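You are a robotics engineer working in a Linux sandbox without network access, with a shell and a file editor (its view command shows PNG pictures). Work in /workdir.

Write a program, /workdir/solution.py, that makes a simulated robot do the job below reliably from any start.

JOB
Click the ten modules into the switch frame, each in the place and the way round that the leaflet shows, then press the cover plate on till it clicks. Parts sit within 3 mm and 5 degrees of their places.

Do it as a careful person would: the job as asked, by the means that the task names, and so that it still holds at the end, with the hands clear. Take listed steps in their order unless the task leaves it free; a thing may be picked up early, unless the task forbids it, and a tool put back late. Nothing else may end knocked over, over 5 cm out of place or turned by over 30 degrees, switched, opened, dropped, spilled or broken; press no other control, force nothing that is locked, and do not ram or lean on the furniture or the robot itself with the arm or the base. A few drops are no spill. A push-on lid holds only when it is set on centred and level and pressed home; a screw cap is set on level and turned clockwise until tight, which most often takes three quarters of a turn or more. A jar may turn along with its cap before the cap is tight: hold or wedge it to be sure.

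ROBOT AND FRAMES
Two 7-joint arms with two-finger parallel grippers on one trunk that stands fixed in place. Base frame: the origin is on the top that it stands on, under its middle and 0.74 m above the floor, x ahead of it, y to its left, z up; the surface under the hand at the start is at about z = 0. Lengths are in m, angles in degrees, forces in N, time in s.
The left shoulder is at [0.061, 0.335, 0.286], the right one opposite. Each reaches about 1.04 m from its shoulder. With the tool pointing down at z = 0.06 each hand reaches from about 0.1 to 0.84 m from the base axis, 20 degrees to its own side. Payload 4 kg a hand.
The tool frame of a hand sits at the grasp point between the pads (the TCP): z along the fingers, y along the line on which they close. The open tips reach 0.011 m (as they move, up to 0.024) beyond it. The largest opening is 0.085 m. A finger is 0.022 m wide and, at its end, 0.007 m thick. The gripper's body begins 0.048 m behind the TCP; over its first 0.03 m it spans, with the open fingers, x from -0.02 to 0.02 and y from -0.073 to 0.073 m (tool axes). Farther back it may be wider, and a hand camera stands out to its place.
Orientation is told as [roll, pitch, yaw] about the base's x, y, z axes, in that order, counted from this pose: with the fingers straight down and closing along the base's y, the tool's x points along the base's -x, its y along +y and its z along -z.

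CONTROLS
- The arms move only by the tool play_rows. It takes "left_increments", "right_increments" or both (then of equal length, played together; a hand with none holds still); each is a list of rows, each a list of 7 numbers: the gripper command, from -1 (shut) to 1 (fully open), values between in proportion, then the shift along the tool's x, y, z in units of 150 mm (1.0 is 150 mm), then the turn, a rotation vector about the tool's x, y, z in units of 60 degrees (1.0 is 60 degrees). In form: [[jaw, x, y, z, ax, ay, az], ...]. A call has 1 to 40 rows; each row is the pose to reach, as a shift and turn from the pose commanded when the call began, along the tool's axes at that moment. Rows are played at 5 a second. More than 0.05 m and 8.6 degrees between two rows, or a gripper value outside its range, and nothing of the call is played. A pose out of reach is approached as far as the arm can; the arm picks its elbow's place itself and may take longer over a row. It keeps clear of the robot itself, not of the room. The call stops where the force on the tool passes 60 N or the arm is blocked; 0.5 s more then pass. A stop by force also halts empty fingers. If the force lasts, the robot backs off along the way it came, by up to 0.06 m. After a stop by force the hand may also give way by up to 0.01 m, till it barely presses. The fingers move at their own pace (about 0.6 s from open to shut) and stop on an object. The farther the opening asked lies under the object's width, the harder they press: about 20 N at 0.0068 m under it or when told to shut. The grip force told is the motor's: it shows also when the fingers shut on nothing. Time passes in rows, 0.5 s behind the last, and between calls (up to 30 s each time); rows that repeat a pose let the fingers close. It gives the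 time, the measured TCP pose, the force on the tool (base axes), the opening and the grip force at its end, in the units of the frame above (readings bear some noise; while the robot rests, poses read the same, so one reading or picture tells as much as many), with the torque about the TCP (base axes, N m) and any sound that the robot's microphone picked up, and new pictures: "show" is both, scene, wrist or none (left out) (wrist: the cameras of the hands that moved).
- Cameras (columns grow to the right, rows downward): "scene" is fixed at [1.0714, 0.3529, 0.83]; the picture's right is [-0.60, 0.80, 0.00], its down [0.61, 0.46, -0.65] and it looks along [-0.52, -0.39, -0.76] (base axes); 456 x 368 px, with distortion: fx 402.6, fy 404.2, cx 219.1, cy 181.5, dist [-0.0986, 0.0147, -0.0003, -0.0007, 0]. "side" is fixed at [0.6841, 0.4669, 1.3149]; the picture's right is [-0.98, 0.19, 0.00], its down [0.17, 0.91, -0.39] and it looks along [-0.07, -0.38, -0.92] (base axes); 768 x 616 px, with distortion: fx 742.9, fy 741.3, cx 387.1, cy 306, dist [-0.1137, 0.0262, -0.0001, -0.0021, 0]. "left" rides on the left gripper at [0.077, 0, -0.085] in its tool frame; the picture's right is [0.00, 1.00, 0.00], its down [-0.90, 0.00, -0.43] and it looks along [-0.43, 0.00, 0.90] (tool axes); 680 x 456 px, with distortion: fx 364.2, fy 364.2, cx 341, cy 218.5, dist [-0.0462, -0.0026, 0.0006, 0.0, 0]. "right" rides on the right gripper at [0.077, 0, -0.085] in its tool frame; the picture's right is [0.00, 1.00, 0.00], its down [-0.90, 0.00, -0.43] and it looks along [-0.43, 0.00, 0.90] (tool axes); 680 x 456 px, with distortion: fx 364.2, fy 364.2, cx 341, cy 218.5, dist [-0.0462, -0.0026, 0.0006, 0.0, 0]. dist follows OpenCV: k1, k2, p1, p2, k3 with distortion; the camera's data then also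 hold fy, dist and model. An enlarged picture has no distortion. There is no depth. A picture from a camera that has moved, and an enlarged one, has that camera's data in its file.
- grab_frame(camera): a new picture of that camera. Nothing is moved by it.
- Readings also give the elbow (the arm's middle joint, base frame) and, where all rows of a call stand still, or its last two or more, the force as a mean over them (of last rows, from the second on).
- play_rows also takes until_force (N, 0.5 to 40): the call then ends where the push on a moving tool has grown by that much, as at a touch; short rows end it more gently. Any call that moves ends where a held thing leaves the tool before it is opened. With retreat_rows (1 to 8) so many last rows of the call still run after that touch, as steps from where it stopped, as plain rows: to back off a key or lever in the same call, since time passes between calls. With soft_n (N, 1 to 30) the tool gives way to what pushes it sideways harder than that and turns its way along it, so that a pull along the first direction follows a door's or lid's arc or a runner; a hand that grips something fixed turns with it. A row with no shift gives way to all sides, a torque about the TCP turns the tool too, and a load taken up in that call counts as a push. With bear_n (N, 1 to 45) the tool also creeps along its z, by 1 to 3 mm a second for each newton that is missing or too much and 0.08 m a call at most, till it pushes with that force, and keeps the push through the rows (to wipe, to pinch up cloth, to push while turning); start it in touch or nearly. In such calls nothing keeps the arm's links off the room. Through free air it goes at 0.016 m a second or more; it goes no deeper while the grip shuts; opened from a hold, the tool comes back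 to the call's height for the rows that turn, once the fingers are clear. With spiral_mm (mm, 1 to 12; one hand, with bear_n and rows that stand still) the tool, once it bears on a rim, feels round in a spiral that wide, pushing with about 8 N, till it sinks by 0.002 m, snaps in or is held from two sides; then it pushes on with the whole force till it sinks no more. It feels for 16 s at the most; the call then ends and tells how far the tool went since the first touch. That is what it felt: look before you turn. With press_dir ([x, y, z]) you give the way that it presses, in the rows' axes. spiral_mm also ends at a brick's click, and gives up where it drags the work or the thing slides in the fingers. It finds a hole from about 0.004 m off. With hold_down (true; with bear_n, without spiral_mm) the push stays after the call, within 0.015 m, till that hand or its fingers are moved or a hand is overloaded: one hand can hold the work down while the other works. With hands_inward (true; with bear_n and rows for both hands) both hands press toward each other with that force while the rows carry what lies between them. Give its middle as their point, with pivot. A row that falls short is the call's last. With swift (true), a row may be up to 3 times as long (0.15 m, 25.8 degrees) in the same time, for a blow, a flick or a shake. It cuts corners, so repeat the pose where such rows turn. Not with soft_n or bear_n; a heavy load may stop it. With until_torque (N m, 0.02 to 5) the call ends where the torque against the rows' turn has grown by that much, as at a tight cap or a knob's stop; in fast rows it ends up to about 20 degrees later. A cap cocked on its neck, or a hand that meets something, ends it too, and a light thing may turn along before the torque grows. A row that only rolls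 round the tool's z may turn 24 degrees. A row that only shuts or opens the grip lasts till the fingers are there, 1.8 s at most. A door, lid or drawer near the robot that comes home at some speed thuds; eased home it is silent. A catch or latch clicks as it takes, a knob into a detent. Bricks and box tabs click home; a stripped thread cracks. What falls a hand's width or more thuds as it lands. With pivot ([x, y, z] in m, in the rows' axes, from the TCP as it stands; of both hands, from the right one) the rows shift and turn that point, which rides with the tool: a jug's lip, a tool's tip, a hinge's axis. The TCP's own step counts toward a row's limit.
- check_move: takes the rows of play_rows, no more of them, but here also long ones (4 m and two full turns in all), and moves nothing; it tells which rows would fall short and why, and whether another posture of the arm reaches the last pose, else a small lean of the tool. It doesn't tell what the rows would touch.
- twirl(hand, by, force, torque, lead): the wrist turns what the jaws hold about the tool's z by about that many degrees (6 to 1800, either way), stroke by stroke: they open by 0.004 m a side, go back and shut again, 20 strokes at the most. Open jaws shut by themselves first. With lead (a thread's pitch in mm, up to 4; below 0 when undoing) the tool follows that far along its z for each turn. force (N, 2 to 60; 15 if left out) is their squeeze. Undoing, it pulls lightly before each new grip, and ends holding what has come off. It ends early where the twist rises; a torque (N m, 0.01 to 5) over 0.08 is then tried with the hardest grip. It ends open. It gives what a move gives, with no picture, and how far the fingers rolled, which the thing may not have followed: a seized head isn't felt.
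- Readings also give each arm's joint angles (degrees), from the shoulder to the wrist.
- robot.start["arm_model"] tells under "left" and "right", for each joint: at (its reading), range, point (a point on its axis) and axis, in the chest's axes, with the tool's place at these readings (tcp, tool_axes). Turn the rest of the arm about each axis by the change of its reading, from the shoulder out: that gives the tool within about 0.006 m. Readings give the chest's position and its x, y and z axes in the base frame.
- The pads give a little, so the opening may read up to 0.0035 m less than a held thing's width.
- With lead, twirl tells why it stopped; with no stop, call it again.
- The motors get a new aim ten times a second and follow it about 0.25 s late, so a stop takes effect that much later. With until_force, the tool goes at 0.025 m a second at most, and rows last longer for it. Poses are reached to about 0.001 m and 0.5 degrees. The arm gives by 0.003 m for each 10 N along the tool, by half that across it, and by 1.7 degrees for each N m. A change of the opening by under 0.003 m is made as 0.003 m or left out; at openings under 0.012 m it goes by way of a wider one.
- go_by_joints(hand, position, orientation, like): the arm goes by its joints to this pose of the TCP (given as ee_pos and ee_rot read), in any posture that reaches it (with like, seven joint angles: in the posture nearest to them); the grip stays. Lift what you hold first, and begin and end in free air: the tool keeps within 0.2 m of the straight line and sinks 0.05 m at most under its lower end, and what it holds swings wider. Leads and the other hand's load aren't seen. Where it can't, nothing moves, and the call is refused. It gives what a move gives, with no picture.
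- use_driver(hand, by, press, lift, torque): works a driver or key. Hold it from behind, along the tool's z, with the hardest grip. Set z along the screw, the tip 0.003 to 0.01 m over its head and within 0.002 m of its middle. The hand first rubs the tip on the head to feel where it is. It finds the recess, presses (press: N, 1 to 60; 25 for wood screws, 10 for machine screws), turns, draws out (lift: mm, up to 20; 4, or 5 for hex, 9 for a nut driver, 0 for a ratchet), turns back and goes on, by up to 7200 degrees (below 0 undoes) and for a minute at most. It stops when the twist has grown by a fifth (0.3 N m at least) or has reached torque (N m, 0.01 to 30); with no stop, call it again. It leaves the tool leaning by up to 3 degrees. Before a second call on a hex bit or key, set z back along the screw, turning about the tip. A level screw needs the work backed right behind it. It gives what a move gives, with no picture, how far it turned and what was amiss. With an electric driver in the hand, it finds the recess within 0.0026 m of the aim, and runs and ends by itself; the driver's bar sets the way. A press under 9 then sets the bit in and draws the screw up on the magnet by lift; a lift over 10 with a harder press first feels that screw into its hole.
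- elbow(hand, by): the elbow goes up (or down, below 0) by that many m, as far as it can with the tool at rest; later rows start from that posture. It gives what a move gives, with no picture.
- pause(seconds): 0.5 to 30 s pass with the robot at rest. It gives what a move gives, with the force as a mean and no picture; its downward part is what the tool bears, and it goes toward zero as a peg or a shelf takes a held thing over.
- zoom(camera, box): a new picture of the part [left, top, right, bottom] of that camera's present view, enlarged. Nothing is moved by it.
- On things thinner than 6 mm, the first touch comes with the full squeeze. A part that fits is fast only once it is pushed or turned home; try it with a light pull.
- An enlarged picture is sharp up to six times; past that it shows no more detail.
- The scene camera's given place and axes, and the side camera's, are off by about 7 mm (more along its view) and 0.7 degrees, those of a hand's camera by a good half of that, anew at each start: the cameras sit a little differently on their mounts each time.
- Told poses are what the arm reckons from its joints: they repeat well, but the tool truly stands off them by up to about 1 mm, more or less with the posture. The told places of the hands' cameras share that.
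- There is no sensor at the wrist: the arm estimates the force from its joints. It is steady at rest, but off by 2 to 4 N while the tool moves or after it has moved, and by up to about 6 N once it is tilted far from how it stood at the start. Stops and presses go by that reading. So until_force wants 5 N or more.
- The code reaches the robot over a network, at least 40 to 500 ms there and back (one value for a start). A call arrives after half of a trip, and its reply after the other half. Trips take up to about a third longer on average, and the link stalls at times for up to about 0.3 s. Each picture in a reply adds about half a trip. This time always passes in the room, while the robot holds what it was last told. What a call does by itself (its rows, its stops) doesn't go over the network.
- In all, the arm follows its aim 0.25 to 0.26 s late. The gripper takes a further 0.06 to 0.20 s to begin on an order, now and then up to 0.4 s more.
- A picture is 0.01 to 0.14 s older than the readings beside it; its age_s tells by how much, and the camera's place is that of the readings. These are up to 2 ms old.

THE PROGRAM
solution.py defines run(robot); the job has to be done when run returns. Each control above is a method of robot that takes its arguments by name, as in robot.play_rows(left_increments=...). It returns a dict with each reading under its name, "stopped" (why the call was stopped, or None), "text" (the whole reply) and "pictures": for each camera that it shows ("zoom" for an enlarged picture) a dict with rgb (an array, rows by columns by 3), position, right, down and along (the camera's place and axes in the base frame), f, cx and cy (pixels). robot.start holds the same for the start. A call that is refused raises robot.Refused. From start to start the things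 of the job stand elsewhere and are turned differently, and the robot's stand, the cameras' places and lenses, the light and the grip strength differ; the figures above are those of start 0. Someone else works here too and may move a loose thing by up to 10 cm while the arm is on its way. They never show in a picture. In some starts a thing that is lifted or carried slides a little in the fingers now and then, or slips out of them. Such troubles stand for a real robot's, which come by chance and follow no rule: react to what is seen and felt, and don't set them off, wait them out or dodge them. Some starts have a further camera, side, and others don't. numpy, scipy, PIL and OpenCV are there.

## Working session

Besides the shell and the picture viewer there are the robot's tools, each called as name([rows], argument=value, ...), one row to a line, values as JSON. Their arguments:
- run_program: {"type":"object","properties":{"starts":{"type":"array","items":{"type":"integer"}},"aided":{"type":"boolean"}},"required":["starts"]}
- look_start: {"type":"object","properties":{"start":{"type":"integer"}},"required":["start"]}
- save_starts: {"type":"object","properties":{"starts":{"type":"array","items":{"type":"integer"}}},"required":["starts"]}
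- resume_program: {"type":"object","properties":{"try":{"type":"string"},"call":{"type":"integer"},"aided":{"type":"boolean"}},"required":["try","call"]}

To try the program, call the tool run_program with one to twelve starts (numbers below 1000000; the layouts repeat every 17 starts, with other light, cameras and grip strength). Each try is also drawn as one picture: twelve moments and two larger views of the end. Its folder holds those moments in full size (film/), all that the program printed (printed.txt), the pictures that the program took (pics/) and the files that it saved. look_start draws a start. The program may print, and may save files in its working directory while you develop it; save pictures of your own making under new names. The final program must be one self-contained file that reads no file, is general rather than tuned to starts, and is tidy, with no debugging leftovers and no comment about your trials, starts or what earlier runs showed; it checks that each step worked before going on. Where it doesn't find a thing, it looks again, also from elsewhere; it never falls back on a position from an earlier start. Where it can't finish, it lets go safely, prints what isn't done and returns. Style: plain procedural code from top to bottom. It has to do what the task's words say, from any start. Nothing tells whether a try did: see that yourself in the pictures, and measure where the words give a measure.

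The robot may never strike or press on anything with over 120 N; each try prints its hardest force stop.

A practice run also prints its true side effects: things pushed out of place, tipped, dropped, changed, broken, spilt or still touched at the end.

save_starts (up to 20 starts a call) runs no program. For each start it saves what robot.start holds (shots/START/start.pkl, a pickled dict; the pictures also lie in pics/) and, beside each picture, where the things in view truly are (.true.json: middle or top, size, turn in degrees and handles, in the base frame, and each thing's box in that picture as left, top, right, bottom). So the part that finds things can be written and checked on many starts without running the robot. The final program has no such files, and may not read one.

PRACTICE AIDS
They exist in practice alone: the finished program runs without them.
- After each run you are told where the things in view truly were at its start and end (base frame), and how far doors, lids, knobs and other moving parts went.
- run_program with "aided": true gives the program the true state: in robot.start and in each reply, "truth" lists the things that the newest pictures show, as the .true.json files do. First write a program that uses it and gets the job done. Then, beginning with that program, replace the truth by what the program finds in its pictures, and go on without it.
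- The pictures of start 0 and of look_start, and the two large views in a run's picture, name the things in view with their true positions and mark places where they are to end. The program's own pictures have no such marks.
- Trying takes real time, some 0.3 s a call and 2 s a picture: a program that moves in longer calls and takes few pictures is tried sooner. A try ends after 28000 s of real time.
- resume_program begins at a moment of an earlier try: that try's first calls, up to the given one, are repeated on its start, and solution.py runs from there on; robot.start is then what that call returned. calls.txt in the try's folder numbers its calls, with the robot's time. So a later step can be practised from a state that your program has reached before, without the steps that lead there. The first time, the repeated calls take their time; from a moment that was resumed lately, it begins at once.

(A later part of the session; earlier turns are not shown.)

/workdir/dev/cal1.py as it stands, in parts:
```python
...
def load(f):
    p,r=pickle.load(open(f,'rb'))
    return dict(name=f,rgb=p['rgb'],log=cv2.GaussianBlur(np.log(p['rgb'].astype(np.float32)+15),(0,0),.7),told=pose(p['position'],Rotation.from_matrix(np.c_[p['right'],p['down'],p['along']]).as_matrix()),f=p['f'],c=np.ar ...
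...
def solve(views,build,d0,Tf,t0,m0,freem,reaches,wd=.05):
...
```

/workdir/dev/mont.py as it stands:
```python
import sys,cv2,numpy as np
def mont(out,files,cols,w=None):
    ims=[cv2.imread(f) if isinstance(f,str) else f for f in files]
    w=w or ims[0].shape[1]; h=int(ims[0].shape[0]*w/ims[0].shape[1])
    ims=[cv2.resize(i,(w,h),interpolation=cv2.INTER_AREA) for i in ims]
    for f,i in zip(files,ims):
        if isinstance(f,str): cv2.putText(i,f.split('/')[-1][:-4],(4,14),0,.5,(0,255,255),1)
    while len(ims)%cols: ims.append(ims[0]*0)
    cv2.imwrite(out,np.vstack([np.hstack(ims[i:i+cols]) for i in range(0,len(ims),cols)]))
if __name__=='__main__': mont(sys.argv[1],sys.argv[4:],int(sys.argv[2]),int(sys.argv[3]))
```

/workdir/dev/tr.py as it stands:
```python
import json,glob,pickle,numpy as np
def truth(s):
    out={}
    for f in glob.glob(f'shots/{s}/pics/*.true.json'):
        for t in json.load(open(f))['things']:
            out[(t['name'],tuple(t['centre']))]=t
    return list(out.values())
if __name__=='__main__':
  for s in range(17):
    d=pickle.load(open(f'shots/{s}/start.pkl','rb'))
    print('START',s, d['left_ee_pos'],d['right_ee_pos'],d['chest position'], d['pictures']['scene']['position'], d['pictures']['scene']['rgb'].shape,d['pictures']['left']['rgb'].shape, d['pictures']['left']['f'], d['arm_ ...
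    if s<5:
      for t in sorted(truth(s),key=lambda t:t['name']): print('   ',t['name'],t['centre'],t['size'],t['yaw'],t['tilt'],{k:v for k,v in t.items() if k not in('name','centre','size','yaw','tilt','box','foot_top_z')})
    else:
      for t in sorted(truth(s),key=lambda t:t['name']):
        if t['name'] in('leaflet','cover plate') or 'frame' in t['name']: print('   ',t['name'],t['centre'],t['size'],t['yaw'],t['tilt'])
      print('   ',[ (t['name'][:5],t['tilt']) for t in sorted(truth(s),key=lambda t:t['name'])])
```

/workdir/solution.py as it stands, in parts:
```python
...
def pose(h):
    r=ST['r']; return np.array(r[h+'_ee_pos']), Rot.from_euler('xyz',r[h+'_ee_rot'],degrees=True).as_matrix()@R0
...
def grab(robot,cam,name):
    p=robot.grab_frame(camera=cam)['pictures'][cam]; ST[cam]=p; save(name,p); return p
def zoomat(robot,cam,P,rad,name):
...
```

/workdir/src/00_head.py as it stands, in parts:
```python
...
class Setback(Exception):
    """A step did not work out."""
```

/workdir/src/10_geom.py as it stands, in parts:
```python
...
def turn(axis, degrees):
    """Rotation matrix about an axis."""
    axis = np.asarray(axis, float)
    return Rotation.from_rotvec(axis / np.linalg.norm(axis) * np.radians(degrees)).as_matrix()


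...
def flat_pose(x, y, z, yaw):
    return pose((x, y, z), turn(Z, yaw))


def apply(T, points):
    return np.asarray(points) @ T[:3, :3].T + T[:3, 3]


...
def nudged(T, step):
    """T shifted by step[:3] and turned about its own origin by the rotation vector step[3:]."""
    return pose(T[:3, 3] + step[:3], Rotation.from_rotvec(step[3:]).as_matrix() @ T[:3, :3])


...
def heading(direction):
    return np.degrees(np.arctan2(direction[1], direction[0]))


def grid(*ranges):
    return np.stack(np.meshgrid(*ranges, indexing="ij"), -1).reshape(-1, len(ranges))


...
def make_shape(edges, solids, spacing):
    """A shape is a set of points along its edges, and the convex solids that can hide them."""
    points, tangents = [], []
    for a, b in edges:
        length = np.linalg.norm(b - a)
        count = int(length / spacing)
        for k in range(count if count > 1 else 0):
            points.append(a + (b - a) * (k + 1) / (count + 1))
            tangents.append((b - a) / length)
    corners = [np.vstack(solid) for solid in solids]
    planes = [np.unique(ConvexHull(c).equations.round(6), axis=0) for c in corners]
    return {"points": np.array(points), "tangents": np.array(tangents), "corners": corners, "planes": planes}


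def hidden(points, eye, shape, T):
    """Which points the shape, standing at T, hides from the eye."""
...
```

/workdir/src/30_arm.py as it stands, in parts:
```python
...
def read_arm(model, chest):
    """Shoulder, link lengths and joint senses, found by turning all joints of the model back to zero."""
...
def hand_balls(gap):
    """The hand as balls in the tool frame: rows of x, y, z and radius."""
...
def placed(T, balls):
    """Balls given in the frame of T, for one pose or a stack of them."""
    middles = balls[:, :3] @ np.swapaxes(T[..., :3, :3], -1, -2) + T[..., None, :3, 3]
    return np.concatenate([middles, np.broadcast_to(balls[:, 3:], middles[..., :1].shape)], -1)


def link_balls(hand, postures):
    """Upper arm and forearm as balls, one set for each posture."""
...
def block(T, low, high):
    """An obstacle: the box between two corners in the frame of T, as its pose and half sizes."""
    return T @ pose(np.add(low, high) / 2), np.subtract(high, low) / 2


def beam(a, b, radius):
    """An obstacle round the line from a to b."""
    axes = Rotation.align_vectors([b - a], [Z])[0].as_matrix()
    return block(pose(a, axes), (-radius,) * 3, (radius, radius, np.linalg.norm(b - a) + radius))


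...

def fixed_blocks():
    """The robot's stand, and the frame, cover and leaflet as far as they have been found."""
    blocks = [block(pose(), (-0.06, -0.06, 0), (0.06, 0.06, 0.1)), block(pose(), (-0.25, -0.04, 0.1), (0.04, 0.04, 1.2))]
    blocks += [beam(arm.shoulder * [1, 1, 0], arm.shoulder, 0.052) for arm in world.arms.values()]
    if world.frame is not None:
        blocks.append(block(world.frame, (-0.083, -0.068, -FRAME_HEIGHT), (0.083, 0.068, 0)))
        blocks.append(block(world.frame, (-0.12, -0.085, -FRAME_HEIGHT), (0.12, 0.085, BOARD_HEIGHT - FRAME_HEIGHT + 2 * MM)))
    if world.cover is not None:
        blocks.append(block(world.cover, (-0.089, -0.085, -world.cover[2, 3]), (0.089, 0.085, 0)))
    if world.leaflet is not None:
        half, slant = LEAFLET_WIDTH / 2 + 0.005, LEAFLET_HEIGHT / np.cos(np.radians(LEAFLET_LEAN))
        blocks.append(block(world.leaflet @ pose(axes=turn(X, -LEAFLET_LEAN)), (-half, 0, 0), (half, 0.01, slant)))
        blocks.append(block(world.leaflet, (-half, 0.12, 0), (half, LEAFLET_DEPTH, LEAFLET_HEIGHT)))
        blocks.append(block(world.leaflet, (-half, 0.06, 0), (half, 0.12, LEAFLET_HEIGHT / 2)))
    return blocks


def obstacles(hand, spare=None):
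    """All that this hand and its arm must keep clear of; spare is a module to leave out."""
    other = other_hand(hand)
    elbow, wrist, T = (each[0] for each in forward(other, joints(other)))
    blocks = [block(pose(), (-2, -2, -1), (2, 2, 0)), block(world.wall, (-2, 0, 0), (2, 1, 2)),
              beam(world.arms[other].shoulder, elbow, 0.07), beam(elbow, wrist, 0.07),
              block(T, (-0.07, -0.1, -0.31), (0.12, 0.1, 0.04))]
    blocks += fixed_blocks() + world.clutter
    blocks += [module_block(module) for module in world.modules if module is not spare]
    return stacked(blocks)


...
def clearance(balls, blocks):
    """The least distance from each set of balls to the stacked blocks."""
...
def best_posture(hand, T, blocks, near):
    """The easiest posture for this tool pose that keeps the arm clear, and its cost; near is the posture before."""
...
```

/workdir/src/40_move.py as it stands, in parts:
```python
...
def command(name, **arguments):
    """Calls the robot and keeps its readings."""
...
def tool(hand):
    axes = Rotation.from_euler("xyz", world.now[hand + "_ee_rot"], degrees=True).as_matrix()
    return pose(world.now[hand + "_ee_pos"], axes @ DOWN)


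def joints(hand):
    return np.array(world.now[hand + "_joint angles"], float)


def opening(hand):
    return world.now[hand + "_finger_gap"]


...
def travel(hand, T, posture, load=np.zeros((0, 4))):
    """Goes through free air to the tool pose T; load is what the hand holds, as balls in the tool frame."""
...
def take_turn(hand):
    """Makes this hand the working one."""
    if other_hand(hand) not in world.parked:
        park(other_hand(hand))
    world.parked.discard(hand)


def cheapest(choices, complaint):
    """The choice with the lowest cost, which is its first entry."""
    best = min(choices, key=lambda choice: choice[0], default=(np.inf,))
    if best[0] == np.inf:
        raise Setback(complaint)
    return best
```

```bash
cd /workdir && cat > src/50_see.py <<'E'


# ---------------------------------------------------------------- pictures

def make_view(camera, picture):
    """A picture freed of distortion, with its camera's told pose and the pixels that the arms leave open."""
    rgb, f, centre = picture["rgb"], picture["f"], np.array([picture["cx"], picture["cy"]])
    if "dist" in picture:
        lens, plain = (np.array([[f, 0, centre[0]], [0, fy, centre[1]], [0, 0, 1]]) for fy in (picture["fy"], f))
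        maps = cv2.initUndistortRectifyMap(lens, np.array(picture["dist"]), None, plain, rgb.shape[1::-1], cv2.CV_32FC1)
        rgb = cv2.remap(rgb, *maps, cv2.INTER_LINEAR, borderMode=cv2.BORDER_REPLICATE)
    axes = Rotation.from_matrix(np.c_[picture["right"], picture["down"], picture["along"]]).as_matrix()
    smooth = cv2.GaussianBlur(rgb.astype(np.float32), (0, 0), 0.8)
    view = SimpleNamespace(camera=camera, told=pose(picture["position"], axes), f=f, centre=centre, rgb=smooth,
                           log=np.log(smooth + 15), open=np.ones(rgb.shape[:2], np.uint8))
    for hand in HANDS:
        balls = placed(tool(hand), hand_balls(opening(hand)))
        if hand != camera:
            balls = np.vstack([balls, link_balls(hand, joints(hand))[0]])
        depths = (balls[:, :3] - view.told[:3, 3]) @ axes[:, 2]
        for middle, ball, depth in zip(project(view, balls[:, :3]), balls, depths):
            if depth > ball[3] + 0.02:
                cv2.circle(view.open, middle.round().astype(int).tolist(), int(1.15 * f * ball[3] / depth) + 2, 0, -1)
    return view


def eye(view):
    """The camera's pose, with what has been learnt of how it really sits."""
    return view.told @ world.mount_errors.get(view.camera, np.eye(4))


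def project(view, points, camera_pose=None):
    local = apply(np.linalg.inv(eye(view) if camera_pose is None else camera_pose), points)
    return local[..., :2] / np.maximum(local[..., 2:], 0.01) * view.f + view.centre


def sample(image, pixels):
    """The image at these places (a table of columns and rows), and zero outside it."""
    return cv2.remap(image.astype(np.float32), np.asarray(pixels, np.float32), None, cv2.INTER_LINEAR)


def silhouette(view, solids):
    """The pixels covered by convex solids, each given by its corners."""
    mask = np.zeros_like(view.open)
    for corners in solids:
        cv2.fillConvexPoly(mask, cv2.convexHull(np.clip(project(view, corners), -9999, 9999).round().astype(np.int32)), 1)
    return mask


def block_corners(blocks):
    return [apply(T, grid(*[(-1, 1)] * 3) * half) for T, half in blocks]


def tint(rgb):
    """Colour without brightness: red against blue, and green against both."""
    log = np.log(rgb + 6)
    return np.stack([log[..., 0] - log[..., 2], 2 * log[..., 1] - log[..., 0] - log[..., 2]], -1)


def learn_wood(view):
    """Takes the warmest large part of a wide picture for the bench."""
    tints = tint(view.rgb[::3, ::3]).reshape(-1, 2)
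    warm = tints[tints[:, 0] > np.percentile(tints[:, 0], 95) - 0.15]
    if len(warm) >= world.wood_counts.get(view.camera, 0) or np.median(warm[:, 0]) > world.wood[view.camera][0] + 0.15:
        world.wood[view.camera], world.wood_counts[view.camera] = np.median(warm, 0), len(warm)
        world.wood_colours[view.camera] = np.median(view.rgb[wood_pixels(view)], 0)


def off_wood(view):
    return tint(view.rgb) - world.wood[view.camera]


def wood_pixels(view):
    difference = off_wood(view)
    return (np.linalg.norm(difference, axis=-1) < 0.23) & (view.open > 0)


def wide_view(hand):
    view = make_view(hand, command("grab_frame", camera=hand)["pictures"][hand])
    learn_wood(view)
    return view


def close_view(hand, point, radius):
    """An enlarged picture of what lies within this radius of the point."""
    camera = world.cameras[hand]
    local = apply(np.linalg.inv(tool(hand) @ camera.mount), point)
    middle, half = local[:2] / local[2] * camera.f + camera.centre, radius / local[2] * camera.f
    low, high = np.clip([middle - half, middle + half], 0, camera.size).astype(int)
    return make_view(hand, command("zoom", camera=hand, box=low.tolist() + high.tolist())["pictures"]["zoom"])


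def bring_camera(point, distance, hands=HANDS, leans=(0, 13, 25, 38), yaws=range(0, 360, 20), wish=None):
    """Brings a hand's camera to look at the point; wish may give a further cost for each viewing direction."""
    choices = []
    for hand in hands:
        blocks, balls = obstacles(hand), hand_balls(opening(hand))
        back = np.linalg.inv(world.cameras[hand].mount)
        for lean, yaw in grid(leans, yaws):
            axes = turn(Z, yaw) @ turn(Y, -lean)
            along = -axes[:, 2]
            T = pose(point - distance * along, axes @ turn(Y, -7) @ np.c_[Y, X, -Z]) @ back
            if clearance(placed(T, balls), blocks) > 0.04:
                posture, cost = best_posture(hand, T, blocks, joints(hand))
                cost += (wish(along) if wish else lean / 15) + 1.5 * (hand in world.parked)
                choices.append((cost, hand, T, posture))
    _, hand, T, posture = cheapest(choices, "no camera can look there")
    take_turn(hand)
    travel(hand, T, posture)
    return hand


# ---------------------------------------------------------------- fitting shapes to edges

def edge_pixels(view, shape, T):
    """Where the shape's edge points lie in the picture, the normals there, and which can be seen."""
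    points = apply(T, shape["points"])
    pixels = project(view, points)
    along = project(view, points + MM * shape["tangents"] @ T[:3, :3].T) - pixels
    normals = along[:, ::-1] * [1, -1] / (np.linalg.norm(along, axis=1, keepdims=True) + 1e-9)
    return pixels, normals, ~hidden(points, eye(view)[:3, 3], shape, T)


def pixels_per_metre(view, point):
    return view.f / ((point - eye(view)[:3, 3]) @ eye(view)[:3, 2])


def match_edges(view, shape, T, reach, open_pixels):
    """For each edge point of the shape, the best edge in the picture within about this reach."""
    pixels, normals, visible = edge_pixels(view, shape, T)
    visible &= sample(open_pixels, [pixels])[0] > 0.99
    scale = pixels_per_metre(view, T[:3, 3])
    width = max(reach * scale, 1.2)
    steps = np.arange(-int(2 * width) - 3, int(2 * width) + 4)
    lines = pixels[:, None] + steps[:, None] * normals[:, None]
    along = normals[:, None, ::-1] * [1, -1]
    profile = np.mean([cv2.remap(view.log, (lines + k * along).astype(np.float32), None, cv2.INTER_LINEAR,
                                 borderMode=cv2.BORDER_REPLICATE) for k in (-3, -1, 1, 3)], 0)
    slope = np.linalg.norm(profile[:, 2:] - profile[:, :-2], axis=2)
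    before, here, after = slope[:, :-2], slope[:, 1:-1], slope[:, 2:]
    offsets = steps[2:-2] + np.clip(0.5 * (before - after) / np.minimum(before - 2 * here + after, -1e-6), -1, 1)
    peaks = (here >= before) & (here > after) & (here > 0.035)
    merit = peaks * np.sqrt(np.minimum(here / 0.3, 1)) * np.exp(-0.5 * (offsets / width) ** 2)
    best = np.arange(len(pixels)), merit.argmax(1)
    return SimpleNamespace(pixels=pixels, normals=normals, visible=visible, weights=merit[best] * visible,
                           targets=np.sum(normals * pixels, 1) + offsets[best], scale=scale)


def misfit(view, shape, T, match, camera_pose=None):
    """Weighted distances in m between the shape's edge points and their matches."""
    pixels = project(view, apply(T, shape["points"]), camera_pose)
    return (np.sum(pixels * match.normals, 1) - match.targets) * match.weights / match.scale


def leeway(shifts, turns, axes=np.eye(3)):
    """How far a pose may be expected to be off: along (mm) and about (degrees) the given axes."""
    return np.kron(np.eye(2), axes) * np.r_[np.multiply(shifts, MM), np.radians(turns)]


def fit(view, shape, T, freedom, reaches=(3, 2, 1.2, 0.7, 0.4), covers=()):
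    """Moves the shape from T, within its leeway, until its edges lie on those of the picture.

    Covers are solids in front of it. Returns the pose and the last matches.
    """
    open_pixels = view.open & ~silhouette(view, covers)
    step = np.zeros(6)
    for reach in np.multiply(reaches, MM):
        match = match_edges(view, shape, nudged(T, freedom @ step), reach, open_pixels)
        now, *moved = (misfit(view, shape, nudged(T, freedom @ (step + 0.01 * d)), match) / (1.5 * reach)
                       for d in np.eye(7, 6, -1))
        slopes = (np.array(moved) - now) / 0.01
        step -= np.linalg.solve(slopes @ slopes.T + np.eye(6), slopes @ now + step)
    T = nudged(T, freedom @ step)
    return T, match_edges(view, shape, T, 0.5 * MM, open_pixels)


def share(flags, among):
    return np.sum(flags & among) / max(among.sum(), 1)


def support(match):
    """The share of the visible edge points that have an edge under them."""
    return share(match.weights > 0.25, match.visible)
E
cat > src/60_find.py <<'E'


# ---------------------------------------------------------------- a map of the bench

CELL = 0.004
MAP_X, MAP_Y = np.arange(-0.1, 1.15, CELL), np.arange(-0.7, 0.85, CELL)
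CELLS = grid(MAP_X, MAP_Y).reshape(len(MAP_X), len(MAP_Y), 2)


def cells_at(height):
    return np.dstack([CELLS, np.full(CELLS.shape[:2], height)])


def bench_map(views, height, covers=()):
    """The cells at this height through which a view saw wood, and those where views saw only something else."""
    wood, seen = np.zeros((2, *CELLS.shape[:2]), bool)
    for view in views:
        pixels = project(view, cells_at(height))
        open_pixels = view.open & ~silhouette(view, covers)
        wood |= sample(wood_pixels(view) & open_pixels, pixels) > 0.7
        seen |= sample(open_pixels, pixels) > 0.99
    return wood, seen & ~wood


def blue_map(views, height):
    """The share of the views that saw each cell blue."""
    blue, seen = np.zeros((2, *CELLS.shape[:2]))
    for view in views:
        pixels = project(view, cells_at(height))
        blue += sample((off_wood(view)[..., 0] < -0.85) & (view.open > 0), pixels)
        seen += sample(view.open, pixels)
    return blue / np.maximum(seen, 1)


def find_pattern(parts, size, yaws, height):
    """The score and pose at which a pattern fits the maps best.

    Each part is a map and the boxes (x, y, half x, half y in mm) over which its mean counts toward the score.
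    """
    steps = np.arange(-int(size / CELL), int(size / CELL) + 1) * CELL / MM
    choices = []
    for yaw in yaws:
        local = grid(steps, steps) @ turn(Z, yaw)[:2, :2]
        score = 0
        for layer, boxes in parts:
            kernel = np.any([np.all(np.abs(local - box[:2]) < box[2:], 1) for box in boxes], 0).reshape(len(steps), -1)
            score += cv2.filter2D(np.float32(layer), -1, kernel / kernel.sum(), borderType=cv2.BORDER_CONSTANT)
        choices.append((score.max(), flat_pose(*CELLS.reshape(-1, 2)[score.argmax()], height, yaw)))
    return max(choices, key=lambda choice: choice[0])


def border(half_x, half_y, width):
    """Four boxes round a rectangle."""
    return [box for side in (-1, 1) for box in ((side * (half_x + width / 2), 0, width / 2, half_y),
                                                (0, side * (half_y + width / 2), half_x, width / 2))]


def find_leaflet(views):
    """The leaflet stands on the bench with bare wood before and beside it. The wall is the bench's edge behind it."""
    wood, solid = bench_map(views, 0)
    parts = [(solid, [(0, 30, 210, 30)]), (wood, [(0, -20, 210, 20)]),
             (wood / 2, [(-230, 30, 20, 30)]), (wood / 2, [(230, 30, 20, 30)])]
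    coarse = find_pattern(parts, 0.27, range(0, 360, 6), 0)[1]
    score, leaflet = find_pattern(parts, 0.27, heading(coarse[:, 0]) + np.arange(-4, 5), 0)
    if score < 2.3:
        raise Setback("the leaflet was not found")
    bench = cv2.morphologyEx(np.uint8(wood), cv2.MORPH_OPEN, np.ones((5, 5)))
    _, labels, stats, _ = cv2.connectedComponentsWithStats(bench)
    points = cells_at(0)[labels == 1 + stats[1:, cv2.CC_STAT_AREA].argmax()]
    depth = max(LEAFLET_DEPTH, np.percentile(apply(np.linalg.inv(leaflet), points)[:, 1], 99.8))
    world.leaflet, world.wall = leaflet, leaflet @ pose((0, min(depth, LEAFLET_DEPTH + 0.05), 0))
    world.bench = cv2.fillConvexPoly(np.zeros_like(bench), cv2.convexHull(cv2.findNonZero(bench)), 1) > 0


def rough_frame(views):
    wood, solid = bench_map(views, FRAME_HEIGHT)
    parts = [(solid - blue_map(views, FRAME_HEIGHT), [(0, 0, 83, 68)]), (wood, border(83, 68, 24))]
    score, T = find_pattern(parts, 0.14, range(0, 180, 3), FRAME_HEIGHT)
    return T if score > 1.4 else None


def rough_cover(views):
    height = COVER_REST_HEIGHT + COVER_THICKNESS
    blue = blue_map(views, height)
    parts = [(blue, border(68, 59, 18) + [(0, 0, 68, 13)]), (-blue, border(89, 74, 20) + [(0, y, 68, 23) for y in ROW_Y])]
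    score, T = find_pattern(parts, 0.15, range(0, 180, 3), height)
    return T if score > 0.35 else None
E
cat > src/90_run.py <<'E'


# ---------------------------------------------------------------- the job

def set_up(robot):
    """Fills the world from the robot's start, and returns the start's pictures as views."""
    start = robot.start
    vars(world).update(
        robot=robot, now=dict(start), random=np.random.default_rng(1), parked=set(), cameras={}, mount_errors={},
        arms={hand: read_arm(start["arm_model"][hand], start["chest position"]) for hand in HANDS},
        gaps=dict.fromkeys(HANDS, FULL_OPENING), wood={}, wood_counts={}, wood_colours={},
        leaflet=None, wall=None, bench=None, frame=None, cover=None, modules=[], clutter=[])
    views = [make_view(camera, picture) for camera, picture in start["pictures"].items()]
    for view in views:
        learn_wood(view)
        if view.camera in HANDS:
            world.cameras[view.camera] = SimpleNamespace(mount=np.linalg.inv(tool(view.camera)) @ view.told,
                                                         f=view.f, centre=view.centre, size=view.open.shape[::-1])
    return views
E
cat > dev/build.py <<'E'
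import glob,sys
def source(): return ''.join(open(f).read() for f in sorted(glob.glob('/workdir/src/*.py')))
if __name__=='__main__':
    s=source()
    for f in sys.argv[1:]: s+='\n\n'+open(f).read()
    open('/workdir/solution.py','w').write(s); print(s.count('\n'),'lines')
E
cat > dev/t_map.py <<'E'
import sys,pickle,time,glob
from build import source
from tr import truth
from mont import mont
exec(compile(source(),'src','exec'))
ims=[]
S=[int(a) for a in sys.argv[1:]] or sorted(int(d.split('/')[-1]) for d in glob.glob('shots/*'))
for s in S:
  for noside in (1,):
    st=pickle.load(open(f'shots/{s}/start.pkl','rb'))
    if noside: st['pictures'].pop('side',None)
    t0=time.time(); V=set_up(SimpleNamespace(start=st)); T={t['name']:t for t in truth(s)}
    try: find_leaflet(V); L=world.leaflet@pose([0,.0965,0]); e=(np.round((L[:2,3]-T['leaflet']['centre'][:2])*1e3),round((heading(L[:,0])-T['leaflet']['yaw']+180)%360-180), 'wall',round((np.linalg.inv(world.leaflet)@world.wall)[1,3],3))
    except Setback as x: e=x
    F=rough_frame(V); C=rough_cover(V)
    print(s,e,'F',F is not None and (F[:2,3].round(3),round(heading(F[:,0]))),'C',C is not None and (np.round((C[:2,3]-T['cover plate']['centre'][:2])*1e3),round((heading(C[:,0])-T['cover plate']['yaw']+90)%180-90)),[w.round(2)[0].item() for w in world.wood.values()],round(time.time()-t0,1))
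    w,so=bench_map(V,0); im=np.uint8(np.dstack([so*200+blue_map(V,.026)*55,w*120,w*200]))
    ims.append(np.ascontiguousarray(im))
mont('view/a.png',ims[:18],6,300)
E
python3 dev/t_map.py
```

```text
0 (array([24., -2.]), 0, 'wall', np.float64(0.216)) F (array([0.64 , 0.024]), 0) C False [0.3799999952316284, 0.4000000059604645, 0.36000001430511475] 5.2
1 (array([ 0., -2.]), 0, 'wall', np.float64(0.213)) F (array([0.628, 0.024]), 0) C (array([5., 4.]), 2) [0.44999998807907104, 0.41999998688697815, 0.4300000071525574] 6.5
2 (array([103., 768.]), 170, 'wall', np.float64(0.193)) F (array([0.616, 0.028]), 0) C (array([-5., -1.]), -2) [0.5299999713897705, 0.46000000834465027, 0.4699999988079071] 6.2
3 (array([ 3., -4.]), 0, 'wall', np.float64(0.204)) F (array([0.62 , 0.024]), 0) C (array([2., 1.]), 1) [0.4099999964237213, 0.4099999964237213, 0.38999998569488525] 5.8
4 (array([ 1., -2.]), 0, 'wall', np.float64(0.212)) F (array([0.62 , 0.032]), 0) C (array([-6., 10.]), 1) [0.4699999988079071, 0.5099999904632568, 0.46000000834465027] 6.3
5 (array([11., -1.]), -174, 'wall', np.float64(0.243)) F (array([0.624, 0.036]), 0) C (array([10., 19.]), 1) [0.4000000059604645, 0.4699999988079071, 0.3700000047683716] 6.0
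6 (array([289., -75.]), -41, 'wall', np.float64(0.243)) F (array([0.624, 0.024]), 0) C (array([9., 4.]), 3) [0.47999998927116394, 0.5199999809265137, 0.46000000834465027] 5.9
7 (array([-2., -3.]), -1, 'wall', np.float64(0.238)) F (array([0.612, 0.024]), 0) C (array([-11.,   3.]), 0) [0.550000011920929, 0.5199999809265137, 0.49000000953674316] 5.9
8 (array([147., 798.]), 170, 'wall', np.float64(0.193)) F (array([0.616, 0.02 ]), 0) C (array([ 5., -6.]), 1) [0.44999998807907104, 0.4300000071525574, 0.41999998688697815] 5.8
9 (array([ -1., -18.]), 0, 'wall', np.float64(0.22)) F (array([0.624, 0.02 ]), 0) C (array([ 0., -3.]), -2) [0.5299999713897705, 0.3499999940395355, 0.4699999988079071] 5.5
10 (array([ 8., -6.]), 0, 'wall', np.float64(0.216)) F (array([0.62 , 0.024]), 0) C (array([ 4., -2.]), 0) [0.44999998807907104, 0.3499999940395355, 0.4699999988079071] 4.8
11 (array([-10., -28.]), -1, 'wall', np.float64(0.231)) F (array([0.616, 0.016]), 0) C (array([ -9., -10.]), 0) [0.3700000047683716, 0.38999998569488525, 0.5] 4.5
12 (array([8., 4.]), 0, 'wall', np.float64(0.22)) F (array([0.616, 0.024]), 0) C False [0.44999998807907104, 0.44999998807907104, 0.4699999988079071] 4.5
13 (array([ 5., -7.]), 1, 'wall', np.float64(0.212)) F (array([0.42, 0.02]), 0) C (array([ 2., -1.]), 1) [0.38999998569488525, 0.46000000834465027, 0.4099999964237213] 4.4
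14 (array([-4., -6.]), 0, 'wall', np.float64(0.216)) F (array([0.616, 0.02 ]), 0) C (array([-16.,   4.]), 1) [0.5, 0.5099999904632568, 0.5400000214576721] 4.4
15 (array([-10., -14.]), -1, 'wall', np.float64(0.215)) F (array([0.616, 0.024]), 0) C (array([-3., -5.]), -1) [0.4000000059604645, 0.33000001311302185, 0.3100000023841858] 4.2
16 (array([-435.,  506.]), 161, 'wall', np.float64(0.243)) F (array([0.94 , 0.368]), 30) C (array([1., 5.]), 0) [0.5099999904632568, 0.46000000834465027, 0.49000000953674316] 4.1
17 (array([  2., -10.]), 1, 'wall', np.float64(0.216)) F (array([0.616, 0.016]), 0) C (array([-6., -3.]), 0) [0.6000000238418579, 0.5600000023841858, 0.6000000238418579] 4.5
18 (array([-24.,  -7.]), 0, 'wall', np.float64(0.22)) F (array([0.608, 0.02 ]), 0) C (array([-19.,  -9.]), -1) [0.3400000035762787, 0.4000000059604645, 0.4000000059604645] 4.4
19 (array([-2., -7.]), 0, 'wall', np.float64(0.241)) F (array([0.62, 0.02]), 0) C (array([-1., -2.]), 0) [0.44999998807907104, 0.47999998927116394, 0.3700000047683716] 5.0
30 (array([  9., -19.]), 1, 'wall', np.float64(0.216)) F (array([0.428, 0.016]), 0) C (array([ 6., -5.]), -1) [0.5, 0.46000000834465027, 0.4300000071525574] 5.0
33 (array([-374.,  393.]), -13, 'wall', np.float64(0.243)) F (array([0.36 , 0.248]), 135) C (array([-7., -3.]), 0) [0.4399999976158142, 0.4399999976158142, 0.4000000059604645] 4.6
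34 (array([-8., -5.]), 0, 'wall', np.float64(0.216)) F (array([0.62 , 0.024]), 0) C (array([-2., -3.]), 0) [0.5299999713897705, 0.4699999988079071, 0.5] 5.1
35 (array([23.,  1.]), -1, 'wall', np.float64(0.212)) F (array([0.632, 0.02 ]), 90) C False [0.46000000834465027, 0.5699999928474426, 0.5] 5.0
50 (array([-396.,  368.]), -25, 'wall', np.float64(0.243)) F (array([0.356, 0.252]), 45) C (array([-3.,  1.]), 0) [0.47999998927116394, 0.5299999713897705, 0.4699999988079071] 4.8
1000 (array([-8.,  2.]), 0, 'wall', np.float64(0.216)) F (array([0.616, 0.024]), 0) C (array([-8., 12.]), 1) [0.6000000238418579, 0.5899999737739563, 0.5400000214576721] 4.3
1001 (array([ 4., -6.]), 0, 'wall', np.float64(0.204)) F (array([0.62 , 0.028]), 0) C False [0.4000000059604645, 0.3799999952316284, 0.38999998569488525] 4.1
1002 (array([-395.,  372.]), -14, 'wall', np.float64(0.243)) F (array([0.348, 0.236]), 45) C (array([ 1., -3.]), 0) [0.5299999713897705, 0.5699999928474426, 0.5] 5.1
54321 (array([  2., -26.]), 1, 'wall', np.float64(0.212)) F (array([0.616, 0.016]), 0) C False [0.47999998927116394, 0.46000000834465027, 0.49000000953674316] 4.9
```

View /workdir/view/a.png

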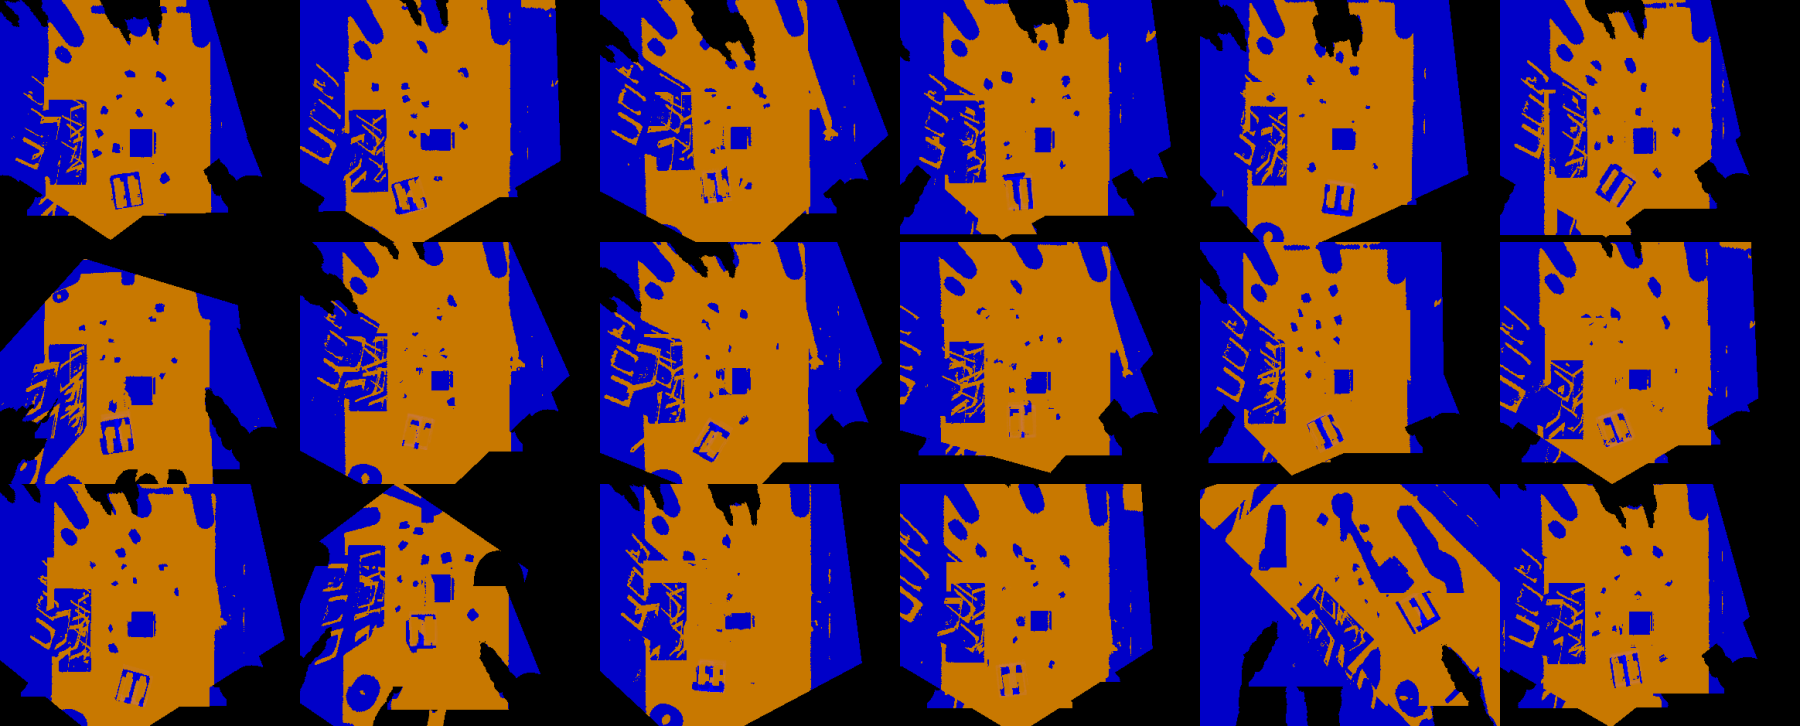

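```bash
cd /workdir && cat > /tmp/q.py <<'E'
import sys; sys.path.insert(0,'dev')
import pickle
from build import source
exec(compile(source(),'src','exec'))
def ray(s,c,u,v):
    st=pickle.load(open(f'shots/{s}/start.pkl','rb')); p=st['pictures'][c]
    K=np.array([[p['f'],0,p['cx']],[0,p['fy'],p['cy']],[0,0,1]]); x,y=cv2.undistortPoints(np.array([[[u,v]]],float),K,np.array(p['dist']))[0,0]
    d=x*p['right']+y*p['down']+p['along']; o=p['position']; return (o+d*(0-o[1])/d[1]).round(3),o.round(2)
k=456/520
for u,v in((376,600-419),(385,555-419),(405,490-419),(422,425-419)): print(ray(9,'scene',u*k,v*k))
for u,v in((1285-1040,745-419),(1277-1040,660-419),(1262-1040,550-419),(1260-1040,490-419)): print(ray(16,'scene',u*k,v*k))
E
python3 /tmp/q.py
```

```text
(array([-0.001,  0.   , -0.018]), array([1.06, 0.64, 0.66]))
(array([-0.008,  0.   ,  0.13 ]), array([1.06, 0.64, 0.66]))
(array([-0.056,  0.   ,  0.311]), array([1.06, 0.64, 0.66]))
(array([-0.087,  0.   ,  0.478]), array([1.06, 0.64, 0.66]))
(array([-0.069,  0.   ,  0.046]), array([-0.83, -0.28,  1.28]))
(array([-0.113,  0.   ,  0.433]), array([-0.83, -0.28,  1.28]))
(array([-0.168,  0.   ,  0.758]), array([-0.83, -0.28,  1.28]))
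(array([-0.166,  0.   ,  0.868]), array([-0.83, -0.28,  1.28]))
```

```bash
cd /workdir && python3 - <<'E'
import re
def sub(f,a,b):
    s=open(f).read(); assert a in s,(f,a); open(f,'w').write(s.replace(a,b))
sub('src/30_arm.py','''def fixed_blocks():
    """The robot's stand, and the frame, cover and leaflet as far as they have been found."""
    blocks = [block(pose(), (-0.06, -0.06, 0), (0.06, 0.06, 0.1)), block(pose(), (-0.25, -0.04, 0.1), (0.04, 0.04, 1.2))]
    blocks += [beam(arm.shoulder * [1, 1, 0], arm.shoulder, 0.052) for arm in world.arms.values()]
''','''def stand():
    """The robot's post, mast, head and arm columns, each as its two ends and its radius."""
    lines = [((0, 0, 0), (0, 0, 0.06), 0.05), ((0, 0, 0.1), (-0.17, 0, 0.85), 0.035),
             ((-0.17, -0.04, 0.9), (-0.17, 0.04, 0.9), 0.07)]
    lines += [(arm.shoulder * [1, 1, 0], arm.shoulder, 0.052) for arm in world.arms.values()]
    return [(np.array(a), np.array(b), radius) for a, b, radius in lines]


def furniture():
    """The frame, cover and leaflet as far as they have been found."""
    blocks = []
''')
sub('src/30_arm.py','blocks += fixed_blocks() + world.clutter','blocks += [beam(*line) for line in stand()] + furniture() + world.clutter')
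sub('src/50_see.py','''    for hand in HANDS:
        balls = placed(tool(hand), hand_balls(opening(hand)))
        if hand != camera:
            balls = np.vstack([balls, link_balls(hand, joints(hand))[0]])
        depths = (balls[:, :3] - view.told[:3, 3]) @ axes[:, 2]
        for middle, ball, depth in zip(project(view, balls[:, :3]), balls, depths):
            if depth > ball[3] + 0.02:
                cv2.circle(view.open, middle.round().astype(int).tolist(), int(1.15 * f * ball[3] / depth) + 2, 0, -1)
''','''    balls = [placed(tool(hand), hand_balls(opening(hand))) for hand in HANDS]
    balls += [link_balls(hand, joints(hand))[0] for hand in HANDS]
    balls = np.vstack(balls + [np.linspace([*a, radius], [*b, radius], 20) for a, b, radius in stand()])
    depths = (balls[:, :3] - view.told[:3, 3]) @ axes[:, 2]
    for middle, radius, depth in zip(project(view, balls[:, :3]), balls[:, 3], depths):
        if depth > radius + 0.02:
            cv2.circle(view.open, middle.round().astype(int).tolist(), int(1.15 * f * radius / depth) + 2, 0, -1)
''')
sub('src/60_find.py','''def bench_map(views, height, covers=()):
    """The cells at this height through which a view saw wood, and those where views saw only something else."""''','''def opened(cells, width):
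    """The map without what is narrower than this many cells."""
    return cv2.morphologyEx(np.uint8(cells), cv2.MORPH_OPEN, np.ones((width, width))) > 0


def bench_map(views, height, covers=(), grain=1):
    """The cells at this height through which a view saw wood, and those where views saw only something else."""''')
sub('src/60_find.py','wood |= sample(wood_pixels(view) & open_pixels, pixels) > 0.7','wood |= opened(sample(wood_pixels(view) & open_pixels, pixels) > 0.7, grain)')
sub('src/60_find.py','''    wood, solid = bench_map(views, 0)
    parts = [(solid, [(0, 30, 210, 30)]), (wood, [(0, -20, 210, 20)]),
             (wood / 2, [(-230, 30, 20, 30)]), (wood / 2, [(230, 30, 20, 30)])]
    coarse = find_pattern(parts, 0.27, range(0, 360, 6), 0)[1]
    score, leaflet = find_pattern(parts, 0.27, heading(coarse[:, 0]) + np.arange(-4, 5), 0)
''','''    wood, solid = bench_map(views, 0, grain=7)
    parts = [(solid, [(0, 50, 210, 50)]), (wood, [(0, -15, 210, 15)]),
             (wood / 2, [(-230, 50, 20, 50)]), (wood / 2, [(230, 50, 20, 50)])]
    coarse = find_pattern(parts, 0.27, range(0, 360, 8), 0)[1]
    score, leaflet = find_pattern(parts, 0.27, heading(coarse[:, 0]) + np.arange(-5, 6), 0)
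    world.dbg=score
''')
sub('src/60_find.py','''    bench = cv2.morphologyEx(np.uint8(wood), cv2.MORPH_OPEN, np.ones((5, 5)))
    _, labels, stats, _ = cv2.connectedComponentsWithStats(bench)
    points = cells_at(0)[labels == 1 + stats[1:, cv2.CC_STAT_AREA].argmax()]
    depth = max(LEAFLET_DEPTH, np.percentile(apply(np.linalg.inv(leaflet), points)[:, 1], 99.8))
    world.leaflet, world.wall = leaflet, leaflet @ pose((0, min(depth, LEAFLET_DEPTH + 0.05), 0))
    world.bench = cv2.fillConvexPoly(np.zeros_like(bench), cv2.convexHull(cv2.findNonZero(bench)), 1) > 0
''','''    depth = np.percentile(apply(np.linalg.inv(leaflet), cells_at(0)[wood])[:, 1], 99.8)
    world.leaflet, world.wall = leaflet, leaflet @ pose((0, LEAFLET_DEPTH + np.clip(depth - LEAFLET_DEPTH, 0, 0.03), 0))
    world.bench = cv2.fillConvexPoly(np.uint8(wood), cv2.convexHull(cv2.findNonZero(np.uint8(wood))), 1) > 0
''')
sub('src/60_find.py','''            kernel = np.any([np.all(np.abs(local - box[:2]) < box[2:], 1) for box in boxes], 0).reshape(len(steps), -1)
            score += cv2.filter2D(np.float32(layer), -1, kernel / kernel.sum(), borderType=cv2.BORDER_CONSTANT)''','''            kernel = np.any([np.all(np.abs(local - box[:2]) < box[2:], 1) for box in boxes], 0).reshape(len(steps), -1)
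            score += cv2.filter2D(np.float32(layer), -1, np.float32(kernel / kernel.sum()), borderType=cv2.BORDER_CONSTANT)''')
sub('src/60_find.py','''blue += sample((off_wood(view)[..., 0] < -0.85) & (view.open > 0), pixels)''','''blue += sample(np.clip(-off_wood(view)[..., 0] / 0.3 - 1.7, 0, 1) * view.open, pixels)''')
sub('dev/t_map.py',",'wall',round((np.linalg.inv(world.leaflet)@world.wall)[1,3],3))",",float(round((np.linalg.inv(world.leaflet)@world.wall)[1,3],3)),round(float(world.dbg),2))")
sub('dev/t_map.py',",[w.round(2)[0].item() for w in world.wood.values()]","")
E
cat > dev/ed.py <<'E'
def sub(f,a,b):
    f='/workdir/'+f; s=open(f).read(); assert s.count(a)==1,(f,s.count(a),a); open(f,'w').write(s.replace(a,b))
E
python3 dev/t_map.py | sed 's/array//g'
```

```text
0 (([16., -2.]), 0, 'wall', np.float64(0.212)) F (([0.64 , 0.024]), 0) C (([10.,  1.]), 0) [0.3799999952316284, 0.4000000059604645, 0.36000001430511475] 5.4
1 (([ 0., -2.]), 0, 'wall', np.float64(0.217)) F (([0.628, 0.024]), 0) C (([5., 4.]), 2) [0.44999998807907104, 0.41999998688697815, 0.4300000071525574] 5.4
2 (([-6., -3.]), -2, 'wall', np.float64(0.223)) F (([0.616, 0.028]), 0) C (([-5., -1.]), 1) [0.5299999713897705, 0.46000000834465027, 0.4699999988079071] 5.4
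3 (([ 3., -4.]), 0, 'wall', np.float64(0.206)) F (([0.62 , 0.024]), 0) C (([2., 1.]), 1) [0.4099999964237213, 0.4099999964237213, 0.38999998569488525] 5.3
4 (([-6.,  6.]), -4, 'wall', np.float64(0.223)) F (([0.62 , 0.032]), 0) C (([-6., 10.]), 1) [0.4699999988079071, 0.5099999904632568, 0.46000000834465027] 5.3
5 (([13., 28.]), -12, 'wall', np.float64(0.223)) F (([0.624, 0.036]), 0) C (([10., 19.]), 1) [0.4000000059604645, 0.4699999988079071, 0.3700000047683716] 5.4
6 (([18., 27.]), 11, 'wall', np.float64(0.223)) F (([0.624, 0.024]), 0) C (([13.,  4.]), 3) [0.47999998927116394, 0.5199999809265137, 0.46000000834465027] 5.2
7 (([-12.,  13.]), -7, 'wall', np.float64(0.223)) F (([0.612, 0.024]), 0) C (([-11.,   3.]), 0) [0.550000011920929, 0.5199999809265137, 0.49000000953674316] 4.9
8 (([ 1., -5.]), -3, 'wall', np.float64(0.223)) F (([0.616, 0.02 ]), 0) C (([ 5., -6.]), 1) [0.44999998807907104, 0.4300000071525574, 0.41999998688697815] 3.9
9 (([ -3., -14.]), -1, 'wall', np.float64(0.223)) F (([0.624, 0.02 ]), 0) C (([ 0., -3.]), -2) [0.5299999713897705, 0.3499999940395355, 0.4699999988079071] 4.5
10 (([ 6., -6.]), -1, 'wall', np.float64(0.223)) F (([0.62 , 0.024]), 0) C (([ 0., -2.]), 0) [0.44999998807907104, 0.3499999940395355, 0.4699999988079071] 4.7
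11 (([  2., -24.]), 1, 'wall', np.float64(0.217)) F (([0.616, 0.016]), 0) C (([ -9., -10.]), 0) [0.3700000047683716, 0.38999998569488525, 0.5] 4.9
12 (([0., 8.]), 0, 'wall', np.float64(0.223)) F (([0.616, 0.024]), 0) C False [0.44999998807907104, 0.44999998807907104, 0.4699999988079071] 4.8
13 (([ 3., -7.]), 0, 'wall', np.float64(0.205)) F (([0.42, 0.02]), 0) C (([ 2., -1.]), -2) [0.38999998569488525, 0.46000000834465027, 0.4099999964237213] 4.3
14 (([-20.,  -2.]), 0, 'wall', np.float64(0.22)) F (([0.616, 0.02 ]), 0) C (([-16.,   4.]), 1) [0.5, 0.5099999904632568, 0.5400000214576721] 5.3
15 (([ -8., -14.]), 0, 'wall', np.float64(0.223)) F (([0.616, 0.024]), 0) C (([-7.,  3.]), 2) [0.4000000059604645, 0.33000001311302185, 0.3100000023841858] 6.3
16 (([7., 3.]), 0, 'wall', np.float64(0.212)) F (([ 0.5  , -0.088]), 45) C (([1., 5.]), 0) [0.5099999904632568, 0.46000000834465027, 0.49000000953674316] 6.3
17 (([  2., -10.]), 1, 'wall', np.float64(0.214)) F (([0.616, 0.016]), 0) C (([-6., -3.]), 0) [0.6000000238418579, 0.5600000023841858, 0.6000000238418579] 5.9
18 (([-24.,  -7.]), 0, 'wall', np.float64(0.223)) F (([0.62, 0.02]), 0) C (([-15.,  -9.]), -1) [0.3400000035762787, 0.4000000059604645, 0.4000000059604645] 5.6
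19 (([-4., -3.]), -1, 'wall', np.float64(0.223)) F (([0.62, 0.02]), 0) C (([-1., -2.]), 0) [0.44999998807907104, 0.47999998927116394, 0.3700000047683716] 4.6
30 (([ 11., -15.]), 2, 'wall', np.float64(0.223)) F (([0.428, 0.016]), 0) C (([ 6., -5.]), -1) [0.5, 0.46000000834465027, 0.4300000071525574] 4.6
33 (([-1.,  7.]), 0, 'wall', np.float64(0.223)) F (([0.36 , 0.248]), 135) C (([-3., -3.]), 0) [0.4399999976158142, 0.4399999976158142, 0.4000000059604645] 4.5
34 (([-2., -1.]), 1, 'wall', np.float64(0.219)) F (([0.62 , 0.024]), 0) C (([-2.,  1.]), 0) [0.5299999713897705, 0.4699999988079071, 0.5] 4.3
35 (([8., 1.]), 0, 'wall', np.float64(0.196)) F (([0.632, 0.02 ]), 90) C (([25., 23.]), 2) [0.46000000834465027, 0.5699999928474426, 0.5] 4.3
50 (([-8.,  8.]), 4, 'wall', np.float64(0.223)) F (([0.356, 0.248]), 39) C (([-3.,  1.]), 0) [0.47999998927116394, 0.5299999713897705, 0.4699999988079071] 4.5
1000 (([-8.,  2.]), 0, 'wall', np.float64(0.216)) F (([0.616, 0.024]), 0) C (([-8.,  8.]), 1) [0.6000000238418579, 0.5899999737739563, 0.5400000214576721] 5.0
1001 (([ 4., -6.]), 0, 'wall', np.float64(0.2)) F (([0.62 , 0.028]), 0) C (([9., 3.]), 2) [0.4000000059604645, 0.3799999952316284, 0.38999998569488525] 4.6
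1002 (([-1.,  3.]), 0, 'wall', np.float64(0.223)) F (([0.348, 0.236]), 45) C (([ 1., -7.]), 0) [0.5299999713897705, 0.5699999928474426, 0.5] 4.5
54321 (([  2., -22.]), 1, 'wall', np.float64(0.223)) F (([0.616, 0.016]), 0) C (([-7., -4.]), 0) [0.47999998927116394, 0.46000000834465027, 0.49000000953674316] 3.8Traceback (most recent call last):
  File "<stdin>", line 72, in <module>
  File "<stdin>", line 3, in sub
AssertionError: ('dev/t_map.py', ",'wall',round((np.linalg.inv(world.leaflet)@world.wall)[1,3],3))")
```

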